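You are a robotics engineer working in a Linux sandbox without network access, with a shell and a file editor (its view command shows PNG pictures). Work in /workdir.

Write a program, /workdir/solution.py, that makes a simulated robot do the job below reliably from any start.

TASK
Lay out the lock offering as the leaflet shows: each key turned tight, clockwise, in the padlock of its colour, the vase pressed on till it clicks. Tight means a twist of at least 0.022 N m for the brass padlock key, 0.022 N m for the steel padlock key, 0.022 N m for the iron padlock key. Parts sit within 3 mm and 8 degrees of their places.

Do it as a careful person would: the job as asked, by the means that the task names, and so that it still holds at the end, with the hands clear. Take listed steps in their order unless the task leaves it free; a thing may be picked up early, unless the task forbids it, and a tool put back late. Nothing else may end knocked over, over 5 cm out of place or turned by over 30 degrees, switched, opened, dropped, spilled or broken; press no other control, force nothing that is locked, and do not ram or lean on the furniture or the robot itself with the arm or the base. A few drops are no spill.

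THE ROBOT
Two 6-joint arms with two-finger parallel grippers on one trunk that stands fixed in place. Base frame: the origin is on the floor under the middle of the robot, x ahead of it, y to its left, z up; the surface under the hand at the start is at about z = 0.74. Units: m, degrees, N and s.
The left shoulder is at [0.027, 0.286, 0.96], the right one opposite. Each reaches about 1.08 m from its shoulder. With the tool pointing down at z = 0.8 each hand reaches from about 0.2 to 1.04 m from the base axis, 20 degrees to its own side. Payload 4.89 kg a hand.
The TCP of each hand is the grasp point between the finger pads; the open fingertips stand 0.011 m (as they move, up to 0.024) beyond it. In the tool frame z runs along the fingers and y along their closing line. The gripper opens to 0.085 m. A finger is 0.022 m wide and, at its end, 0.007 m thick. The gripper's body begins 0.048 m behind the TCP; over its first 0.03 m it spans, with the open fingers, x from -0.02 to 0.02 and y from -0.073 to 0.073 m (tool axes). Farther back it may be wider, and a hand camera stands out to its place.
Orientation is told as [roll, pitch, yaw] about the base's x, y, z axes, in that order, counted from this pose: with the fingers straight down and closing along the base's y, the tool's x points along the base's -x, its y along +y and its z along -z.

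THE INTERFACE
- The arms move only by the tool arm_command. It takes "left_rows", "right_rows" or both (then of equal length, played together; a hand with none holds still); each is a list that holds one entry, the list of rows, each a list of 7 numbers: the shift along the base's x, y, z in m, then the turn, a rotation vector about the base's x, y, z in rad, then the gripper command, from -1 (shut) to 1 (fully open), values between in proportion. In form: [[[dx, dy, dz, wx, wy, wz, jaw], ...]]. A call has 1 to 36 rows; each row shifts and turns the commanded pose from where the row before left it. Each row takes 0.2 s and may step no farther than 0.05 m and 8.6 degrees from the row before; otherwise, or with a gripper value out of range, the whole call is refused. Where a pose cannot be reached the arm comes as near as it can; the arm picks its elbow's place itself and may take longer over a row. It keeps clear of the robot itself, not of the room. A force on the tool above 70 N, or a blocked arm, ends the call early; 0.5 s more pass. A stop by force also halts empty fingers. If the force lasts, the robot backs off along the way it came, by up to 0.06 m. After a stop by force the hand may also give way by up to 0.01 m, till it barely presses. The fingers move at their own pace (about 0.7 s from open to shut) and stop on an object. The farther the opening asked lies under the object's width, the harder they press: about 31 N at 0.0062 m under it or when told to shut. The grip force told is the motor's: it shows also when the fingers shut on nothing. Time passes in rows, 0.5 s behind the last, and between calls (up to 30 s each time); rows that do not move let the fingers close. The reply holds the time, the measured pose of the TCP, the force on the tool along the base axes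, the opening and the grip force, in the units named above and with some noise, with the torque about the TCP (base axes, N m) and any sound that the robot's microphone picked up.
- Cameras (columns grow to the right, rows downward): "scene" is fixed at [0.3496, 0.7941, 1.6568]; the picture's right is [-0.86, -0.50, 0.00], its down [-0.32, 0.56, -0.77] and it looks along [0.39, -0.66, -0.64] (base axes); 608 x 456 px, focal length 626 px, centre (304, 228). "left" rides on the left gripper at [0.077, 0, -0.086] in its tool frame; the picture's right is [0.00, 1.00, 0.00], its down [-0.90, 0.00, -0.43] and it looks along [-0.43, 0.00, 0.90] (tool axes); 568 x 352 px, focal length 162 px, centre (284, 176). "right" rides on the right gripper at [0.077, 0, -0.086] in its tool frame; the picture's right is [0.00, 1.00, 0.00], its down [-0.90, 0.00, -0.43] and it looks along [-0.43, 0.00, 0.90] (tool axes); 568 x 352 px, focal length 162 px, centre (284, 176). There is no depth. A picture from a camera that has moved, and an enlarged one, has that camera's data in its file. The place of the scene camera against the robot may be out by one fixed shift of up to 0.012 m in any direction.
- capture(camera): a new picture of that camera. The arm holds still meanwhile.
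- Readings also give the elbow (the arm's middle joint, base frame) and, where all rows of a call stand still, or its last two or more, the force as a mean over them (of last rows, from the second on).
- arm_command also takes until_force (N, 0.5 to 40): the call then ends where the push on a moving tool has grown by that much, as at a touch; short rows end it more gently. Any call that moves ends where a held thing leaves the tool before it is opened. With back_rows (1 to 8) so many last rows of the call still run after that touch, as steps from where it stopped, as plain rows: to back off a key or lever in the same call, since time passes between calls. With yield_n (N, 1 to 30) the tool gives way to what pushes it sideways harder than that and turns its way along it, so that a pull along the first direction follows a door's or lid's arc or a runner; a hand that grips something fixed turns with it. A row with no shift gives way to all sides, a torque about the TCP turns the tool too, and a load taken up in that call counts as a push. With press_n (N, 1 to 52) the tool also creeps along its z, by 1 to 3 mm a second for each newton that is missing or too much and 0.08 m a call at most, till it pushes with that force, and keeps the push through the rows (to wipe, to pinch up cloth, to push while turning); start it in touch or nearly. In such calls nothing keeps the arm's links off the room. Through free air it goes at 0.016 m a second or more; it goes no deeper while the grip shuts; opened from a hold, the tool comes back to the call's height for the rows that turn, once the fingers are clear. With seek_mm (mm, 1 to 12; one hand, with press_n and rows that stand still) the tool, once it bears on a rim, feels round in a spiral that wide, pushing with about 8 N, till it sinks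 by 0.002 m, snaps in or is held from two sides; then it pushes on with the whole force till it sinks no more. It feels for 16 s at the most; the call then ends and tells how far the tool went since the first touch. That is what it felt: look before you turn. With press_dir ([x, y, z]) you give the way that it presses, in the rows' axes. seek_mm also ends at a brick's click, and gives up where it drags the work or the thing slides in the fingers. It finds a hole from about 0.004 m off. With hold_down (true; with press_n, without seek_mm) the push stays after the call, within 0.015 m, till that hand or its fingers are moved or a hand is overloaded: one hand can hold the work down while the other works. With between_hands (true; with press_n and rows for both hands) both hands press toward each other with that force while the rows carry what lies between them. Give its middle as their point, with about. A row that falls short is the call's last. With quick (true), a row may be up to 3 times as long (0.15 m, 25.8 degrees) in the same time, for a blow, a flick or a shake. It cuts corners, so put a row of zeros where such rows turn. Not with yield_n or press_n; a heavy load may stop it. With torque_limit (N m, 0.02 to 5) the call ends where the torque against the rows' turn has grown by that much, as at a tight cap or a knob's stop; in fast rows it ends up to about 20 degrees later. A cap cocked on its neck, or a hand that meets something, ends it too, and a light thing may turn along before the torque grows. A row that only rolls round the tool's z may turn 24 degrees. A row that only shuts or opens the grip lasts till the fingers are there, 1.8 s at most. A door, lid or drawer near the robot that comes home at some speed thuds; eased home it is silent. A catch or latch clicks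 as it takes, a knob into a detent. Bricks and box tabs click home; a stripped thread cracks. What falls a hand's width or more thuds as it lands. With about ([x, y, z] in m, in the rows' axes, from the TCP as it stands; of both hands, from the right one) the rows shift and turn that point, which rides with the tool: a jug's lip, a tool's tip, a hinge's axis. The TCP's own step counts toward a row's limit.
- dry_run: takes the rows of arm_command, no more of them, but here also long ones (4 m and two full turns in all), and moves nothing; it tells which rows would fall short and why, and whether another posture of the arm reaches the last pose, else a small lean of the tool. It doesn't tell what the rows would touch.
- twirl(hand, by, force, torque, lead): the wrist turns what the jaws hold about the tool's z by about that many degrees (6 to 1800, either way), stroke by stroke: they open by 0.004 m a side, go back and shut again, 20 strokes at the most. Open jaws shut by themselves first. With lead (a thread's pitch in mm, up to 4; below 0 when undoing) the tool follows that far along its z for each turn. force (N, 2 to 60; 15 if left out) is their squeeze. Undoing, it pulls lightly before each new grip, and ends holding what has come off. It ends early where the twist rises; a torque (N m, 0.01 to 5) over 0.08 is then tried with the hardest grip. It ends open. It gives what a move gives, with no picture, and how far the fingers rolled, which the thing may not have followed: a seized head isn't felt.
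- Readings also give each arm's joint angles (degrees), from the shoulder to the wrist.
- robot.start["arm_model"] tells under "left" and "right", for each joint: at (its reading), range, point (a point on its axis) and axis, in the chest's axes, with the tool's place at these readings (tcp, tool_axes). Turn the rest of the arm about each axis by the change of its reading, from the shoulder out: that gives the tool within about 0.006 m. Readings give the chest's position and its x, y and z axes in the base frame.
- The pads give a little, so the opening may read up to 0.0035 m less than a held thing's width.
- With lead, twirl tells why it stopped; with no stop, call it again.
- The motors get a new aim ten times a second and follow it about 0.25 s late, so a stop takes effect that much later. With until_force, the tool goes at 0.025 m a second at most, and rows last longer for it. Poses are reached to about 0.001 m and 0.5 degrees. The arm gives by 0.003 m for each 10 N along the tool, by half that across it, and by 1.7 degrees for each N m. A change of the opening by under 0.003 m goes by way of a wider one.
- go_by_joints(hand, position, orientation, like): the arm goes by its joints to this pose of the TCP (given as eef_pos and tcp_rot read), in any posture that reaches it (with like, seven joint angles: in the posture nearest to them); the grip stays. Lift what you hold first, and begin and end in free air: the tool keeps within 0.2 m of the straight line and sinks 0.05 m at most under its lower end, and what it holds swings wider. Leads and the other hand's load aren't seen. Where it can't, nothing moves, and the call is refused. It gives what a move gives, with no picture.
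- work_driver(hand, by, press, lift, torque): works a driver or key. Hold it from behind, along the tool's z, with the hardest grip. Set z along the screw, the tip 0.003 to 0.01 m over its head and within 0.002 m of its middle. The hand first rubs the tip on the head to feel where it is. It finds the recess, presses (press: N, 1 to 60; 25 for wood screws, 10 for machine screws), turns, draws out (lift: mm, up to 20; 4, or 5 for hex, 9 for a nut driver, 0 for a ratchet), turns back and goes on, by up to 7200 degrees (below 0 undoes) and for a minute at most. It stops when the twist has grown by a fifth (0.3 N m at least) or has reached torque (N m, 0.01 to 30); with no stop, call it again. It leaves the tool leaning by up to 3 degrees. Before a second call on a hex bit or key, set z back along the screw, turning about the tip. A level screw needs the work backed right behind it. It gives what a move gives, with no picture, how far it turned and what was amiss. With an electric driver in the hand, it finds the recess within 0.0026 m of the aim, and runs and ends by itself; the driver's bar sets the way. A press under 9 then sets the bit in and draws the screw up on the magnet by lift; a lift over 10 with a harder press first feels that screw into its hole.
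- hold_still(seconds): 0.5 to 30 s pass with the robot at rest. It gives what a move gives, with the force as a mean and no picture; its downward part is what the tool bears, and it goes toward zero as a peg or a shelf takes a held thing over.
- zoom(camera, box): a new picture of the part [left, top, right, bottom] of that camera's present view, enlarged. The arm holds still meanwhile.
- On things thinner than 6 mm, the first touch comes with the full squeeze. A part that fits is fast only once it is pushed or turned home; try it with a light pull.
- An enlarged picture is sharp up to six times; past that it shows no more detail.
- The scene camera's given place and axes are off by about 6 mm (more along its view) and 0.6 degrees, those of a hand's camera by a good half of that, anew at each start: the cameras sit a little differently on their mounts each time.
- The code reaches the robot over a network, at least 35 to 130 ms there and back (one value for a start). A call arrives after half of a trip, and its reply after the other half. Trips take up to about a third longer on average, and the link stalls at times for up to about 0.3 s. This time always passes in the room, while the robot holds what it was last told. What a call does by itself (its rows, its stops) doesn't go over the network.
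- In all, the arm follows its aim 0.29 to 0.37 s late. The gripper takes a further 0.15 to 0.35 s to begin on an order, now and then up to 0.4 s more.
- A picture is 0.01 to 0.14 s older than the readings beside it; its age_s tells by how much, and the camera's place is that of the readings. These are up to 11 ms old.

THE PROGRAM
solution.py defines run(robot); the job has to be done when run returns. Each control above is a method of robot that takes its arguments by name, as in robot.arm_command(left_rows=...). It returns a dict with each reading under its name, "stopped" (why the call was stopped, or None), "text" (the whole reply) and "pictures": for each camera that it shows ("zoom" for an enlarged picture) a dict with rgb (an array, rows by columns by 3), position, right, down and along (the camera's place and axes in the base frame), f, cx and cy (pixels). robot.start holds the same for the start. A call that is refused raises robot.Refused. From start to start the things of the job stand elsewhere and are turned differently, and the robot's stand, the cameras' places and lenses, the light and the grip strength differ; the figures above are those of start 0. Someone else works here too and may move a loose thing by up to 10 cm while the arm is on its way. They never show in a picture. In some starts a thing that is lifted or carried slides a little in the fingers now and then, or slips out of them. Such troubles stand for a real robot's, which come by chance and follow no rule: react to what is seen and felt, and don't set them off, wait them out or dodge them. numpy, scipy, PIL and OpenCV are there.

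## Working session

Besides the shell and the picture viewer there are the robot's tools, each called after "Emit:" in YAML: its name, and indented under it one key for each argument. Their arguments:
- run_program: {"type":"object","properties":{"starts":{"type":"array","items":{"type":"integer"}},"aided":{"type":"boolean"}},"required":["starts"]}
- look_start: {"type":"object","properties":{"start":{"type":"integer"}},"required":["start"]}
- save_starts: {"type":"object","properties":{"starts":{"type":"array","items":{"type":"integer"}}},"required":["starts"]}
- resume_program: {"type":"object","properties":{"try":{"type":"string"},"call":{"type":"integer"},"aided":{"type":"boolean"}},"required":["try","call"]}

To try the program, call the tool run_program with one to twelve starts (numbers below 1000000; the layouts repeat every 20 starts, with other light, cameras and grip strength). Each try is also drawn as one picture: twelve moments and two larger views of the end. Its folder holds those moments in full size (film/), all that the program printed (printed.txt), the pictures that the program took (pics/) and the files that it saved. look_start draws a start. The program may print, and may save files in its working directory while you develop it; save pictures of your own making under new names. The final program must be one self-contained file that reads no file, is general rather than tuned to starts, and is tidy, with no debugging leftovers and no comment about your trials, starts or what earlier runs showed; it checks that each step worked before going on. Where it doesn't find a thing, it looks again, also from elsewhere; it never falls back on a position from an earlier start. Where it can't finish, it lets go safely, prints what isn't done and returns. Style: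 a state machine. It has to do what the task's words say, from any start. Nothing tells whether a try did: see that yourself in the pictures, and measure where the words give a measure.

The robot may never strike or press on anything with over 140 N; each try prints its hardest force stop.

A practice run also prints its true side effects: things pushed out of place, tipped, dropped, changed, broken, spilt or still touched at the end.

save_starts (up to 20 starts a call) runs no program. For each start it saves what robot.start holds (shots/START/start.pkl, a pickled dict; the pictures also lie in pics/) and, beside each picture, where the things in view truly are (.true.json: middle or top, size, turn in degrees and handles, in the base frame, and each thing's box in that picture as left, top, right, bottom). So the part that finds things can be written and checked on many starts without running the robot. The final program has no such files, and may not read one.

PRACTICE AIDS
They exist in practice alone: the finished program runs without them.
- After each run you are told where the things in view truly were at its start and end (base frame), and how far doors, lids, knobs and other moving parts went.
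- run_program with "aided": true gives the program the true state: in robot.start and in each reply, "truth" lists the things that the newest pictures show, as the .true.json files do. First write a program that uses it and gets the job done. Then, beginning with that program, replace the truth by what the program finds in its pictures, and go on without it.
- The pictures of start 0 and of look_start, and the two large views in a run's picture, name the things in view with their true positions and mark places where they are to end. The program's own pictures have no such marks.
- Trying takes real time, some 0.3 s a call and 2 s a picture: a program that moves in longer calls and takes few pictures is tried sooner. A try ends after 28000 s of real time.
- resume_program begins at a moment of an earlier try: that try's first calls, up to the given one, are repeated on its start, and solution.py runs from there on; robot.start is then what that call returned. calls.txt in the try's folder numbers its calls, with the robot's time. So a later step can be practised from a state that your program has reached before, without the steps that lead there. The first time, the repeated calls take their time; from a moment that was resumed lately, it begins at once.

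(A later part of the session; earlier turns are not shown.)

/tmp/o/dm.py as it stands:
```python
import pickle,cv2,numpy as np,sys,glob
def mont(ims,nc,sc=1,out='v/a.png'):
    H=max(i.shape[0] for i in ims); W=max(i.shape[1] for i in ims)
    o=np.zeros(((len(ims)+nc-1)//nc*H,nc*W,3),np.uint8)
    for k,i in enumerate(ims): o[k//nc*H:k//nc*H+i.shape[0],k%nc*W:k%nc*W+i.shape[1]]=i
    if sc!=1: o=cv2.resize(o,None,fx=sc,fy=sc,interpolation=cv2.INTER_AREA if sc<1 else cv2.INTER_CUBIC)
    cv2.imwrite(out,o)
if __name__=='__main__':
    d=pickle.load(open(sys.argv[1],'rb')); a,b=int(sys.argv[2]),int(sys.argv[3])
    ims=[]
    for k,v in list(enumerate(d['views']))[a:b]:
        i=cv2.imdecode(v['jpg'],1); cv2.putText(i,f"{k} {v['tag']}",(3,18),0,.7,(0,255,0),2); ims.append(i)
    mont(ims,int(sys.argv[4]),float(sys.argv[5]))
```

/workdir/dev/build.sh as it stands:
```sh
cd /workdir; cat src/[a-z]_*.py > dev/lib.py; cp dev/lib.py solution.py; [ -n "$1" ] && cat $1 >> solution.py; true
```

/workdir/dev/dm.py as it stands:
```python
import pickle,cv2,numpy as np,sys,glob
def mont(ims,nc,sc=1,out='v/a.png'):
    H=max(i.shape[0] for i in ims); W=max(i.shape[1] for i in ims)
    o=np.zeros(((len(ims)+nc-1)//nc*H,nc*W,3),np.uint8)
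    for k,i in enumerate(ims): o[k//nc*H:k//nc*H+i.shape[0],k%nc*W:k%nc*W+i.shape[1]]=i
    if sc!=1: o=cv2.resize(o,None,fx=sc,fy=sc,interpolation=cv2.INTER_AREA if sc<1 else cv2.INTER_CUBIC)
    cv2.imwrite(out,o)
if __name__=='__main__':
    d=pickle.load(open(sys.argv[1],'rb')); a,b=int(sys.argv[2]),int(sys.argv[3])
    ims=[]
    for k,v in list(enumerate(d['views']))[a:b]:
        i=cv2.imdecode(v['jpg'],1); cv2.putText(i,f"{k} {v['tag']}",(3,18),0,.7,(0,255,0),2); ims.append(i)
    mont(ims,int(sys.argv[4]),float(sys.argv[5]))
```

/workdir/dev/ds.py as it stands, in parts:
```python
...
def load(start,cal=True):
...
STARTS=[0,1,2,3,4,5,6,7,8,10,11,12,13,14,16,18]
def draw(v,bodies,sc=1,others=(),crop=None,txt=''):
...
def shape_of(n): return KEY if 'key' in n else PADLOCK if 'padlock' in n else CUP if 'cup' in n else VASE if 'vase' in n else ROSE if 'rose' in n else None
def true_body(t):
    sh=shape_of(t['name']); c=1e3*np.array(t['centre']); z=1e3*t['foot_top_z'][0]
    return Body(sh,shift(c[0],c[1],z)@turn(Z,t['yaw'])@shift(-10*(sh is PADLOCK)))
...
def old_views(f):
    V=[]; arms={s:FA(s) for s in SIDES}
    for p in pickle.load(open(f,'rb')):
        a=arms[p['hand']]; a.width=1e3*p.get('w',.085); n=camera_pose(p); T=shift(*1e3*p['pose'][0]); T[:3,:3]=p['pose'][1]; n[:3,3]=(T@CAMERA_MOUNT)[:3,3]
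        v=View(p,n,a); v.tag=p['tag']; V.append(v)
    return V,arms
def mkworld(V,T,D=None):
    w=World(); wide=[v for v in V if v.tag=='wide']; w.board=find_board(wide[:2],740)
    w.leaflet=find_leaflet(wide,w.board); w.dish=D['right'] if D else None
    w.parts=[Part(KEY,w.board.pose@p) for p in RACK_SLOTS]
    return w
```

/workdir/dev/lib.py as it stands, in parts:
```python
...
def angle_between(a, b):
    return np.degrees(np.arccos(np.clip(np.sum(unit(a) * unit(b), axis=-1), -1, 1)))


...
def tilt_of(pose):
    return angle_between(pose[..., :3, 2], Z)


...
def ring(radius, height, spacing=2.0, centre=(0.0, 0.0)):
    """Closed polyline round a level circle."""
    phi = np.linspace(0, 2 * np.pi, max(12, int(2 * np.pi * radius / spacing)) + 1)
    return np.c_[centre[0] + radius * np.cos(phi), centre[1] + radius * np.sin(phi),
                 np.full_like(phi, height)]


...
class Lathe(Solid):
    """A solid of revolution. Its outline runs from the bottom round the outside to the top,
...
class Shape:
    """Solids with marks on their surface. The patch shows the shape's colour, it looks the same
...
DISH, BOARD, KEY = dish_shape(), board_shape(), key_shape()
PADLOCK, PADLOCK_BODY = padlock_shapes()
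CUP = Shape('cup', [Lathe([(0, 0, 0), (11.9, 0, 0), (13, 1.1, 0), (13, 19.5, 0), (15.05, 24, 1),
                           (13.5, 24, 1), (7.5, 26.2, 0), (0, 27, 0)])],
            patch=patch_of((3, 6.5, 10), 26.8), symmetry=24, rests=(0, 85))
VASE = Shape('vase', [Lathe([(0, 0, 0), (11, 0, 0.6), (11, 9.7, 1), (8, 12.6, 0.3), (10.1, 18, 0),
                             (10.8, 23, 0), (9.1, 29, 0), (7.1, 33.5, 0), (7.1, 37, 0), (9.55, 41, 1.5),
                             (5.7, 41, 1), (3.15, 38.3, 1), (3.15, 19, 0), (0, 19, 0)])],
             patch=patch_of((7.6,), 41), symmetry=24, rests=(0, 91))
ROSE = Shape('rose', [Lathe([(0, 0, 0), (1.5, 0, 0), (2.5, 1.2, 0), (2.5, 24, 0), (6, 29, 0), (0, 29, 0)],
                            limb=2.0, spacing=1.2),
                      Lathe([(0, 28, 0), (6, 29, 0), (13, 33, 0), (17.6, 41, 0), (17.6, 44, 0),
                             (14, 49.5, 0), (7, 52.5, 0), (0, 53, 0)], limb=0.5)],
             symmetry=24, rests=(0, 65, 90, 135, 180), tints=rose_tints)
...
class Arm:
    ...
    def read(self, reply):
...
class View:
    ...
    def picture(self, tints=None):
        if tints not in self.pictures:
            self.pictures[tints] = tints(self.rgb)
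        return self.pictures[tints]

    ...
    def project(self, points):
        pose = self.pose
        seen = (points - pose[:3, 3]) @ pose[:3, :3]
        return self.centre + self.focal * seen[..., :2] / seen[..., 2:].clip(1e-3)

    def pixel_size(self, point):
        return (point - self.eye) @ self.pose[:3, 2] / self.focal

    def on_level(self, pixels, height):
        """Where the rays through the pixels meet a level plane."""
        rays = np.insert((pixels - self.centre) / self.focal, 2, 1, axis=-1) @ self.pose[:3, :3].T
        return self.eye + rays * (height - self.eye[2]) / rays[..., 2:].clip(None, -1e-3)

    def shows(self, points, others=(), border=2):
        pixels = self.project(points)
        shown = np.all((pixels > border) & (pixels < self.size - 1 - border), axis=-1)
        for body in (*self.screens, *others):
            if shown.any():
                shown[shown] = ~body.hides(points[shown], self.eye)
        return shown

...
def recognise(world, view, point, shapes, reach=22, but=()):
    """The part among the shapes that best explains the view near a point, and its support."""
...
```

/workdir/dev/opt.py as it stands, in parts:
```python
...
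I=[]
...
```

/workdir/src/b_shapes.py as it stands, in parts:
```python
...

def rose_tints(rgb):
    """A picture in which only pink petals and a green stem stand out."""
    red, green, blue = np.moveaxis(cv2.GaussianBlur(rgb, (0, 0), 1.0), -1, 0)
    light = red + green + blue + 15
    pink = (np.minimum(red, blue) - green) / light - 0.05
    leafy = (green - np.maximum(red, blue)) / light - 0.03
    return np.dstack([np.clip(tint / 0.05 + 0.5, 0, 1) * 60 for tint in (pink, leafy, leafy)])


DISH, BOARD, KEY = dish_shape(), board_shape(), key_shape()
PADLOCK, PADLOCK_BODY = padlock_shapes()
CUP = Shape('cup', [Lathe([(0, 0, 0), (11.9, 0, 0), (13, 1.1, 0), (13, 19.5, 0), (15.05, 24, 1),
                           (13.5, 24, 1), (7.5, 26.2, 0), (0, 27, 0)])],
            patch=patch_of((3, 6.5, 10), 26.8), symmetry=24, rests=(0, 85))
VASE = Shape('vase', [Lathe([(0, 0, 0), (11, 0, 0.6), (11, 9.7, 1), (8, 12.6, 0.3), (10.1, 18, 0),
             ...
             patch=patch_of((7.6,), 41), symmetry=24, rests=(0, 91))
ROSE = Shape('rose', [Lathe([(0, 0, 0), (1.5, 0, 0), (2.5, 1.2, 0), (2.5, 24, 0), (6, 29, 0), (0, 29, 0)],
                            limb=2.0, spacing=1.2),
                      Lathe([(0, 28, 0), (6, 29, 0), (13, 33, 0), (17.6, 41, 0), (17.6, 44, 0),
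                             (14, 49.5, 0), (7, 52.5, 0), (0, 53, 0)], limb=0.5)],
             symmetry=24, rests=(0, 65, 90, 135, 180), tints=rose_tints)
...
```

```bash
cd /workdir; cat > dev/t6.py <<'E'
from ds import *
import time
from multiprocessing import Pool
cv2.setNumThreads(1)
def job(s):
    V,T,arms,D=load(s); w=mkworld(V,T,D); out=[]; ims=[]; rng=np.random.default_rng(s)
    for n,t in T.items():
        sh=shape_of(n)
        if sh in (None,KEY) or (s==4 and sh is ROSE): continue
        c=1e3*np.array(t['centre'])
        if MODE=='tile':
            vs=[v for v in V if v.tag=='tile' and v.shows(c+np.vstack([ring(28,0,20)]),border=8).all()]
            vs=sorted(vs,key=lambda v:angle_between(v.eye-c,Z))[:1]
        else: vs=[v for v in V if v.tag==n][:1]
        for v in vs:
            t0=time.time(); p=v.on_level(v.project(c+np.r_[rng.normal(0,6,2),0]),760)
            res={k.name:recognise(w,v,p,[k]) for k in (PADLOCK,CUP,VASE,ROSE)}
            b,sc=max(res.values(),key=lambda r:r[1])
            second=sorted((r[1],k) for k,r in res.items())[-2]
            err=np.linalg.norm((b.middle-c)[:2]); ok=b.shape is sh and err<6
            line=f"{s} {n} -> {b.shape.name} {sc:.2f} (2nd {second[1]} {second[0]:.2f}) err {err:.1f} tilt {tilt_of(b.pose):.0f} h {1e3*np.diff(t['foot_top_z'])[0]:.0f} t {time.time()-t0:.1f}"
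            out.append((ok,sc,second[0],line))
            if not ok or sc-second[0]<.08: ims.append(draw(v,[b],2 if MODE=='tile' else .8,crop=120 if MODE=='tile' else 300,txt=f"{s} {n[:8]} {b.shape.name} {sc:.2f}"))
    return out,ims
MODE=sys.argv[1]
R=Pool(2).map(job,STARTS if len(sys.argv)<3 else list(map(int,sys.argv[2:])))
O=[o for r in R for o in r[0]]; ims=[i for r in R for i in r[1]]
for o in O:
    if not o[0] or o[1]-o[2]<.08: print('OK ' if o[0] else 'BAD',o[3])
print(len(O),sum(o[0] for o in O),np.percentile([o[1] for o in O if o[0]],[0,10,50,90]).round(2))
if ims: mont(ims[:40],8,1)
E
export OMP_NUM_THREADS=1 OPENBLAS_NUM_THREADS=1; time python dev/t6.py tile
```

```text
BAD 0 pink rose -> rose 0.65 (2nd cup 0.45) err 18.3 tilt 134 h 53 t 0.5
OK  4 rice cup -> cup 0.44 (2nd vase 0.43) err 1.4 tilt 93 h 27 t 0.3
OK  5 rice cup -> cup 0.47 (2nd vase 0.45) err 0.8 tilt 0 h 27 t 0.3
BAD 5 pink rose -> rose 0.54 (2nd cup 0.47) err 32.8 tilt 60 h 53 t 0.5
OK  6 steel padlock -> padlock 0.70 (2nd rose 0.63) err 1.9 tilt 0 h 18 t 0.5
BAD 6 kumkum cup -> cup 0.43 (2nd vase 0.21) err 27.8 tilt 97 h 27 t 0.3
OK  6 rice cup -> cup 0.40 (2nd vase 0.36) err 0.5 tilt 0 h 27 t 0.4
OK  6 pink rose -> rose 0.43 (2nd padlock 0.43) err 2.1 tilt 0 h 53 t 0.5
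OK  8 pink rose -> rose 0.57 (2nd cup 0.51) err 1.9 tilt 0 h 53 t 0.5
OK  10 turmeric cup -> cup 0.58 (2nd vase 0.55) err 1.1 tilt 85 h 44 t 0.4
BAD 11 turmeric cup -> cup 0.52 (2nd padlock 0.42) err 31.7 tilt 95 h 27 t 0.4
OK  11 rice cup -> cup 0.40 (2nd vase 0.40) err 0.8 tilt 0 h 27 t 0.4
OK  12 rice cup -> cup 0.39 (2nd vase 0.38) err 0.6 tilt 0 h 27 t 0.4
OK  14 kumkum cup -> cup 0.54 (2nd vase 0.48) err 0.4 tilt 0 h 27 t 0.3
115 111 [0.39 0.49 0.63 0.79]
real	0m39.673s
user	1m13.907s
sys	0m0.693s
```

View /workdir/v/a.png

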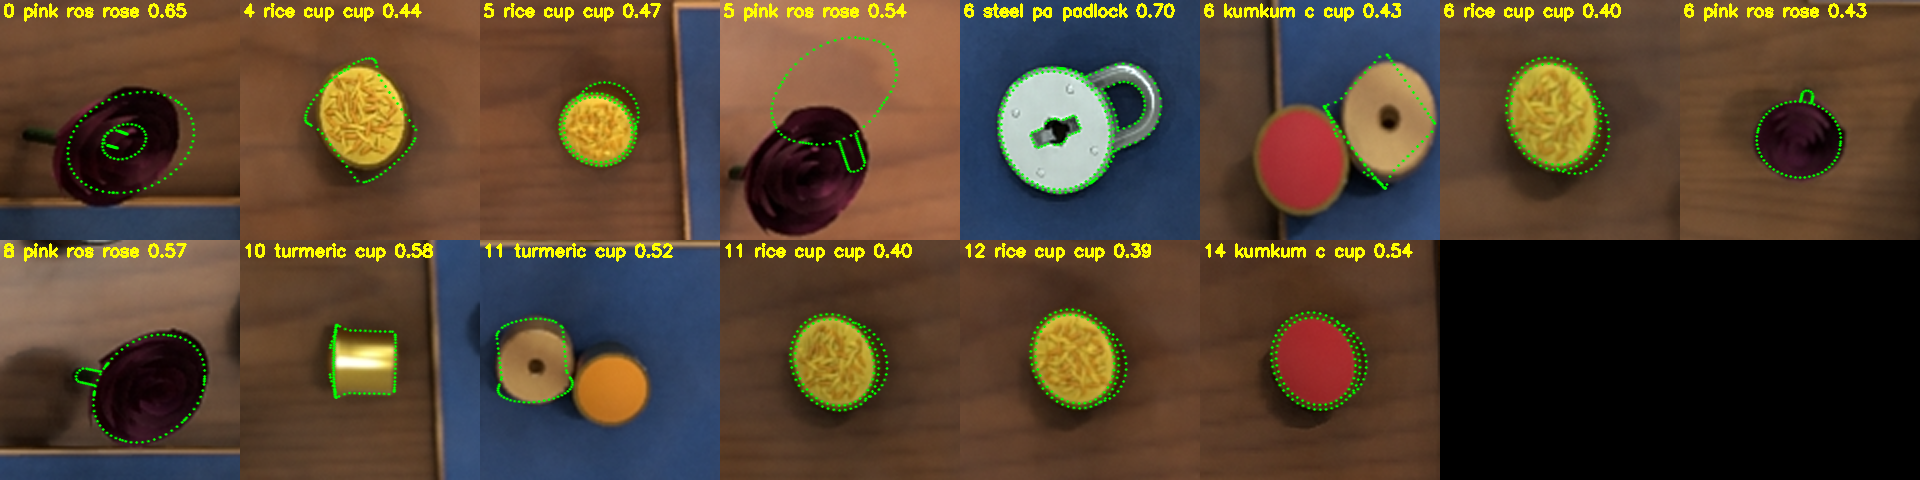

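```bash
cd /workdir; cp v/a.png v/b.png; export OMP_NUM_THREADS=1 OPENBLAS_NUM_THREADS=1; time python dev/t6.py close; cp v/a.png v/c.png; cp v/b.png v/a.png
```

```text
BAD 2 pink rose -> cup 0.43 (2nd vase 0.41) err 14.0 tilt 87 h 53 t 0.5
OK  3 pink rose -> rose 0.52 (2nd padlock 0.49) err 3.7 tilt 0 h 53 t 0.5
BAD 6 kumkum cup -> cup 0.54 (2nd padlock 0.29) err 30.8 tilt 0 h 27 t 0.4
OK  8 pink rose -> rose 0.52 (2nd cup 0.46) err 2.1 tilt 0 h 53 t 0.5
BAD 10 turmeric cup -> vase 0.52 (2nd cup 0.50) err 10.7 tilt 89 h 44 t 0.3
OK  16 pink rose -> rose 0.51 (2nd cup 0.46) err 3.4 tilt 171 h 53 t 0.5
BAD 18 brass bud vase -> cup 0.45 (2nd vase 0.44) err 30.1 tilt 90 h 24 t 0.2
127 123 [0.51 0.75 0.87 0.93]
real	0m39.321s
user	1m16.859s
sys	0m0.790s
```

View /workdir/v/c.png

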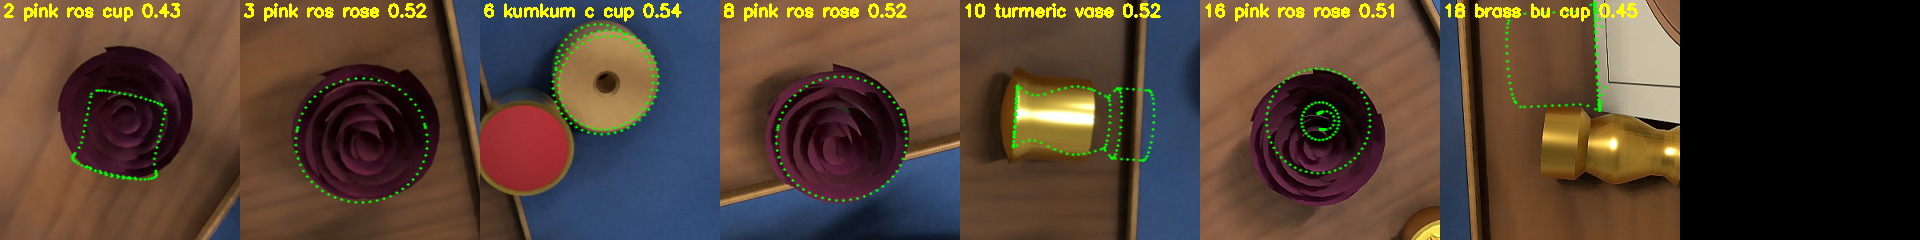

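```bash
cd /workdir; cat dev/opt.py; cat > dev/t7.py <<'E'
from ds import *
ims=[]
for s in (0,1,3,5,8,13):
    V,T,arms,D=load(s); t=T['pink rose']; b=true_body(t); c=b.middle
    vs=[v for v in V if v.tag in('tile','pink rose') and v.shows(c+ring(22,0,20),border=8).all()]
    vs=sorted(vs,key=lambda v:-angle_between(v.eye-c,Z))
    for v in (vs[0],vs[-1]):
        k=170*v.pixel_size(c)/70/170*1; crop=int(min(340,80/v.pixel_size(c)))
        a=draw(v,[b],240/crop,crop=crop,txt=f"{s} {angle_between(v.eye-c,Z):.0f}")
        keep=v.rgb; v.rgb=v.picture(rose_tints)*4; ims+=[a,draw(v,[b],240/crop,crop=crop)]; v.rgb=keep
mont(ims,8,1)
E
python dev/t7.py
```

```text
from ds import *
def padlock(p):
    top=p['top']; c=p['ch']; r=p['r']
    body=Lathe([(0,0,0),(r-p['chb'],0,0),(r,p['chb'],0),(r,top-c,1),(r-c,top,.3),(0,top,0)])
    sh=Hoop(-13.,p['bend'],p['wire'],shift(p['sx'],0,p['sz']),.6)
    hole=circle_edges(p['hole'],top,1.,1.2); m=[hole[np.abs(hole[:,1])>3]]
    for a,b in itertools.product((-1,1),repeat=2):
        m.append(line_edges((3.5*a,p['w']*b,top),(8.3*a,p['w']*b,top),1.,1.2)); m.append(line_edges((p['l']*a,0,top),(p['l']*a,2.5*b,top),1.,1.2))
    return Shape('padlock',[body,sh],m)
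def cup(p): return Shape('cup',[Lathe([(0,0,0),(p['r']-p['ch'],0,0),(p['r'],p['ch'],0),(p['r'],p['z1'],0),(p['R'],p['top'],1),(p['ri'],p['top'],1),(7.5,26.2,0),(0,27,0)])])
def vase(p): return Shape('vase',[Lathe([(0,0,0),(p['r'],0,.6),(p['r'],p['z1'],1),(p['r2'],p['z2'],.3),(p['r3'],18,0),(p['r4'],23,0),(p['r5'],29,0),(p['r6'],33.5,0),(p['r6'],37,0),(p['R'],p['top'],1.5),(p['ri'],p['top'],1),(p['rh'],p['zh'],1),(p['rh'],20,0),(0,20,0)])])
def key(p):
    face=shift(z=p['h'])@turn(X,90); t=p['t']
    bow=Lathe([(0,-t,0),(p['r'],-t,1),(p['r'],t,1),(0,t,0)],face); s=p['s']; c=p['c']
    shaft=Lathe([(0,13,0),(s,13,0),(s,c-p['ct'],0),(p['cr'],c-p['ct'],0),(p['cr'],c+p['ct'],0),(s,c+p['ct'],0),(s,23,0),(0,23,0)],spacing=1.2)
    return Shape('key',[bow,shaft],[carry_edges(face,circle_edges(p['hr'],k,1.,centre=(0,p['hz']))) for k in(-t,t)])
def dish(p):
    f=p['floor']
    so=[Lathe([(0,0,0),(70,0,0),(70,14,0),(88,14,0),(p['R'],p['top']-2,0),(p['R'],p['top']-1,0),(p['R']-2,p['top'],0),(p['Ri'],p['top']-1,0),(p['F'],f,.3),(0,f,0)],limb=.3,spacing=5),
        Lathe([(0,0,0),(p['br'],0,0),(p['br'],p['bh'],1),(p['pr'],p['bh'],0),(p['pr'],p['ph']-1,0),(p['pr']-1,p['ph'],0),(0,p['ph'],0)],shift(z=f))]; m=[]
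    for c in SEATS:
        fr=shift(z=f-DISH_FLOOR)@seat_frame(c); k='L' if c in METALS else 'C'; i,o,t=p[k+'i'],p[k+'o'],p[k+'t']
        so.append(Lathe([(i-1,0,0),(o,0,0),(o,t,.4),(i,t,.4),(i-1,0,0)],fr,limb=0)); m.append(carry_edges(fr,circle_edges(p[k+'d'],0,2.)))
        if k=='L': so.append(Lathe([(0,0,0),(p['sr'],0,0),(p['sr'],p['sh']-1.5,0),(p['sr']-1.5,p['sh'],0),(0,p['sh'],0)],fr@shift(p['sx']),limb=.5))
    return Shape('dish',so,m)
def board(p):
    return Shape('board',[Block((-p['a'],-p['b'],0),(p['a'],p['b'],9),(1,0,0),spacing=8),Block((p['rx']-p['ra'],p['ry']-p['rb'],9),(p['rx']+p['ra'],p['ry']+p['rb'],p['rt']),(1,.5,.5),spacing=3),
        Lathe([(0,0,0),(p['sr'],0,.6),(p['sr'],p['st'],1),(4,p['st'],1),(3,5,0),(0,5,0)],shift(p['sx'],p['sy'],9))])
def leaf(p): return Shape('l',[Block((0,-p['w'],0),(3,p['w'],p['l']),(1,1,1),turn(Y,p['lean']),spacing=8)])
which=sys.argv[1]
F,P,spread,step={'padlock':(padlock,dict(top=18,ch=1.1,chb=1.5,r=20,bend=9.9,wire=2.8,sx=25.5,sz=12.5,hole=4.2,w=2.4,l=8.5),LEVEL,.8),
 'cup':(cup,dict(r=13,ch=.8,z1=19.5,R=15,top=24,ri=13.5),LEVEL,.4),
 'vase':(vase,dict(r=11,z1=9.7,r2=8.2,z2=12.7,r3=10.2,r4=10.7,r5=9,r6=7,R=9.5,top=41,ri=5.7,rh=3.2,zh=38),LEVEL,.4),
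 'key':(key,dict(h=34,t=2,r=12.3,s=2.6,c=15.5,ct=1,cr=4,hr=3.5,hz=5),(30,30,.1,3,3,30),.4),
 'dish':(dish,dict(floor=18.2,R=112,top=41,Ri=108,F=84,br=11,bh=3.5,pr=4,ph=13.8,Li=21.6,Lo=23.5,Lt=4.8,Ld=15,Ci=14.6,Co=16.5,Ct=5.8,Cd=9,sr=3.5,sh=14.8,sx=27),(30,30,.1,.05,.05,30),.5),
 'board':(board,dict(a=128,b=268,rx=92,ry=-195,ra=13,rb=67,rt=25,sr=15,st=20,sx=-85,sy=-232),LEVEL,1),
 'leaf':(leaf,dict(w=210,l=305,lean=31),LEVEL,2)}[which]
I=[]
for s in {'dish':(0,1,3,5,8),'leaf':(1,10),'board':(1,3,6,10,12,13)}.get(which,STARTS[:10]+[18]):
    V,T,arms,D=load(s)
    if which=='dish': I+=[[D[k].pose,[v for v in V if v.tag=='dish' and v.arm.side==k][:3]] for k in D]
    elif which=='board': c=T['brass padlock key']['centre']; I.append([shift(c[0]*1e3-92,c[1]*1e3+195,740),[v for v in V if v.tag in('rack','stand','tile')]])
    elif which=='leaf': t=T['lock offering leaflet']; c=1e3*np.array(t['centre']); I.append([shift(c[0],c[1],740)@turn(Z,t['yaw']+90)@shift(-96.5),[v for v in V if v.tag in('wide','tile')]])
    else:
        for n,t in T.items():
            if shape_of(n) and shape_of(n).name==which and not t['tilt']: I.append([true_body(t).pose,[v for v in V if v.tag==n]])
def score(p,tol): sh=F(p); return np.mean([support(Body(sh,a),v,tolerance=tol) for a,v in I])
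for rnd in range(4):
    sh=F(P)
    for i in I: i[0]=fit(Body(sh,i[0]),i[1],spread,tolerances=(1.6,.8,.4,.2) if rnd==0 else (.4,.2)).pose
    tol=max(.2,step*.7); best=score(P,tol)
    for k in P:
        for d in (step,-step):
            moved=False
            while True:
                q=dict(P); q[k]=round(P[k]+d,2); s=score(q,tol)
                if s>best+2e-4: best,P,moved=s,q,True
                else: break
            if moved: break
    step/=2
print(which,round(best,3),P)
```

View /workdir/v/a.png

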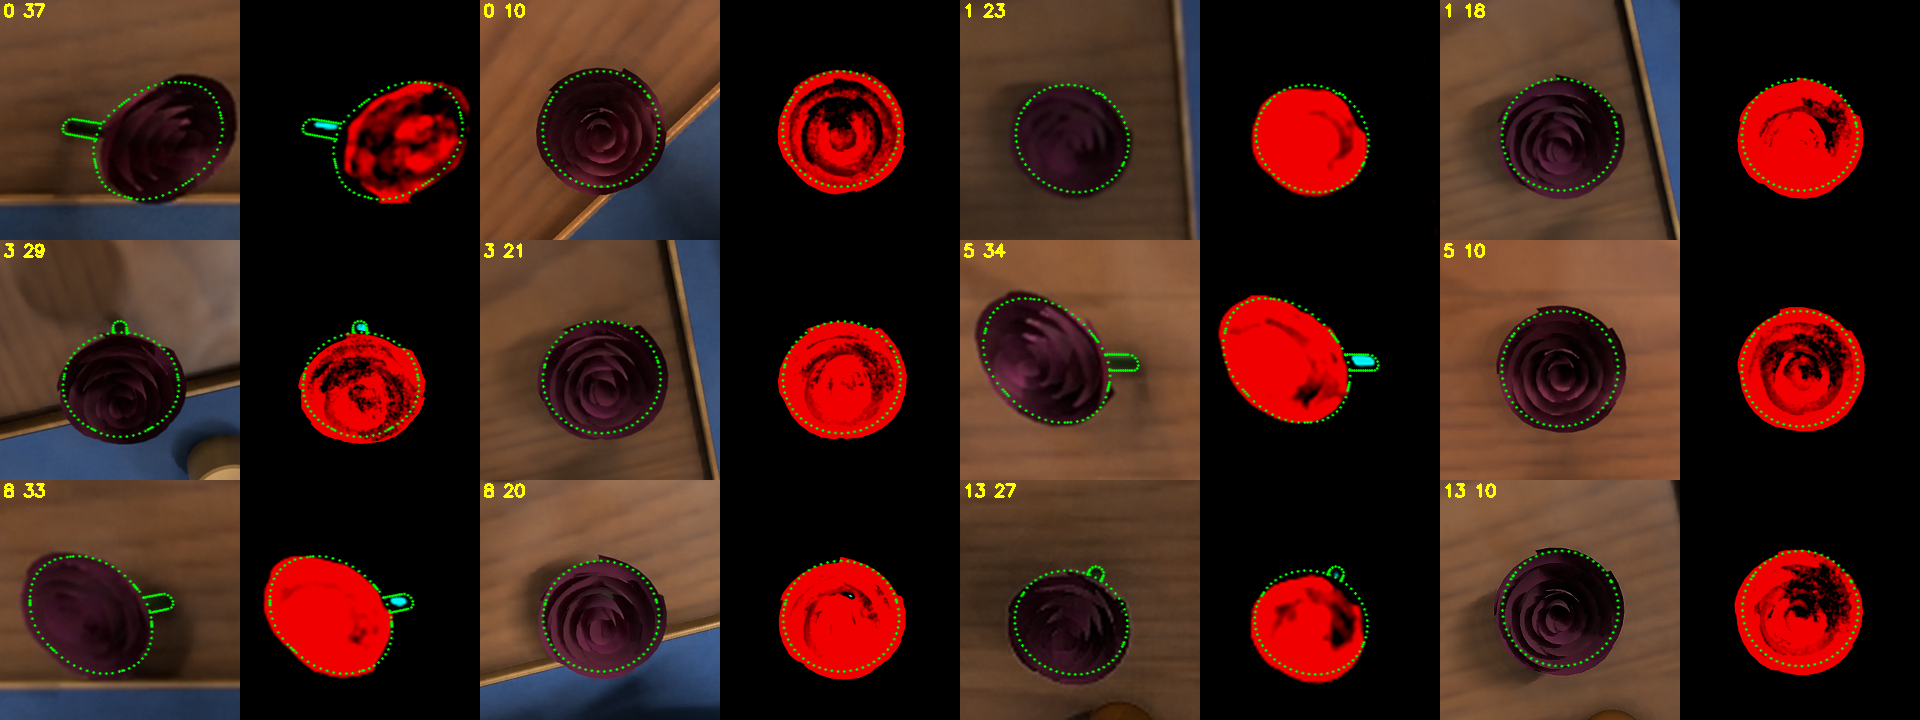

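```bash
cd /workdir; python - <<'E'
s=open('src/b_shapes.py').read()
a=s.index('def rose_tints'); b=s.index('DISH, BOARD, KEY')
s=s[:a]+'''def rose_tints(rgb):
    """A picture in which only the pink head, made whole, and the green stem stand out."""
    red, green, blue = np.moveaxis(cv2.GaussianBlur(rgb, (0, 0), 1.0), -1, 0)
    light = red + green + blue + 15
    pink = ((np.minimum(red, blue) - green) / light > 0.035).astype(np.uint8)
    pink = cv2.morphologyEx(pink, cv2.MORPH_OPEN, np.ones((3, 3)))
    outlines, _ = cv2.findContours(cv2.morphologyEx(pink, cv2.MORPH_CLOSE, np.ones((7, 7))),
                                   cv2.RETR_EXTERNAL, cv2.CHAIN_APPROX_SIMPLE)
    head = cv2.GaussianBlur(cv2.drawContours(0 * light, outlines, -1, 1, cv2.FILLED), (0, 0), 1.5)
    stem = np.clip((green - np.maximum(red, blue)) / light / 0.06 + 0.4, 0, 1) * (1 - head)
    return 60 * np.dstack([head, stem, stem])


'''+s[b:]
open('src/b_shapes.py','w').write(s)
s=open('dev/opt.py').read()
s=s.replace("which=sys.argv[1]","""def rose(p): return Shape('rose',[Lathe([(0,0,0),(1.5,0,0),(2.5,1.2,0),(2.5,24,0),(5,29,0),(0,29,0)],limb=2.,spacing=1.2),Lathe([(0,28,0),(5,p['z0'],0),(p['r1'],p['z1'],0),(p['r2'],p['z2'],0),(p['r3'],p['z3'],0),(p['r4'],52,0),(0,53,0)],limb=.5)],tints=rose_tints)
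which=sys.argv[1]""").replace(" 'leaf':(leaf"," 'rose':(rose,dict(z0=30,r1=12,z1=35,r2=17.5,z2=42,r3=18.8,z3=48,r4=14),(.3,.3,.1,.05,.05,.1),1.6),\n 'leaf':(leaf")
s=s.replace("    elif which=='leaf':","""    elif which=='rose':
        b=true_body(T['pink rose'])
        if s!=4: I.append([b.pose,[v for v in V if v.tag in('tile','pink rose') and v.shows(b.middle+ring(22,0,20),border=8).all()]])
    elif which=='leaf':""")
open('dev/opt.py','w').write(s)
E
sh dev/build.sh; time python dev/opt.py rose; python - <<'E'
import sys; sys.path.insert(0,'dev')
from ds import *
for f in ('007','012','014'):
    V,a=old_views(f'runs/{f}_start9/views.pkl'); print(f,[(i,v.tag) for i,v in enumerate(V)])
E
```

```text
rose 0.554 {'z0': 30, 'r1': 13.6, 'z1': 31.4, 'r2': 16.7, 'z2': 40.4, 'r3': 18.8, 'z3': 46.4, 'r4': 14}
007 [(0, 'hand'), (1, 'hand'), (2, ''), (3, 'hand'), (4, 'hand'), (5, ''), (6, 'hand'), (7, 'hand'), (8, ''), (9, 'hand'), (10, 'hand'), (11, 'hand')]
012 [(0, 'hand'), (1, 'hand'), (2, ''), (3, 'hand'), (4, 'hand'), (5, 'hand'), (6, ''), (7, 'hand'), (8, 'hand'), (9, 'hand'), (10, '')]
014 [(0, 'hand'), (1, ''), (2, 'hand'), (3, 'hand'), (4, 'hand'), (5, 'hand'), (6, 'hand'), (7, 'hand'), (8, 'hand'), (9, 'hand'), (10, 'hand'), (11, 'hand')]
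real	0m19.059s
user	0m18.881s
sys	0m0.320s
```

```bash
cd /workdir; python - <<'E'
s=open('src/b_shapes.py').read()
s=s.replace("""Lathe([(0, 28, 0), (6, 29, 0), (13, 33, 0), (17.6, 41, 0), (17.6, 44, 0),
                             (14, 49.5, 0), (7, 52.5, 0), (0, 53, 0)], limb=0.5)],""","""Lathe([(0, 28, 0), (5, 29.5, 0), (13.4, 32, 0), (16.7, 40, 0), (18.8, 46.4, 0),
                             (14, 52, 0), (0, 53, 0)], limb=0.5)],""").replace("(2.5, 24, 0), (6, 29, 0), (0, 29, 0)]","(2.5, 24, 0), (5, 29, 0), (0, 29, 0)]")
open('src/b_shapes.py','w').write(s)
E
sh dev/build.sh; python - <<'E'
import sys; sys.path.insert(0,'dev')
from ds import *
ims=[]
for f,idx in (('012',(0,3,4,5,7,8,9,10)),('014',(2,4,6,8))):
    V,a=old_views(f'runs/{f}_start9/views.pkl')
    ims+=[draw(V[i],[],txt=f'{f} {i}') for i in idx]
V,T,arms,D=load(4)
ims+=[draw(v,[],txt='4') for v in V if v.tag=='pink rose']
mont(ims,4,.8)
E
```

```text
(no output)
```

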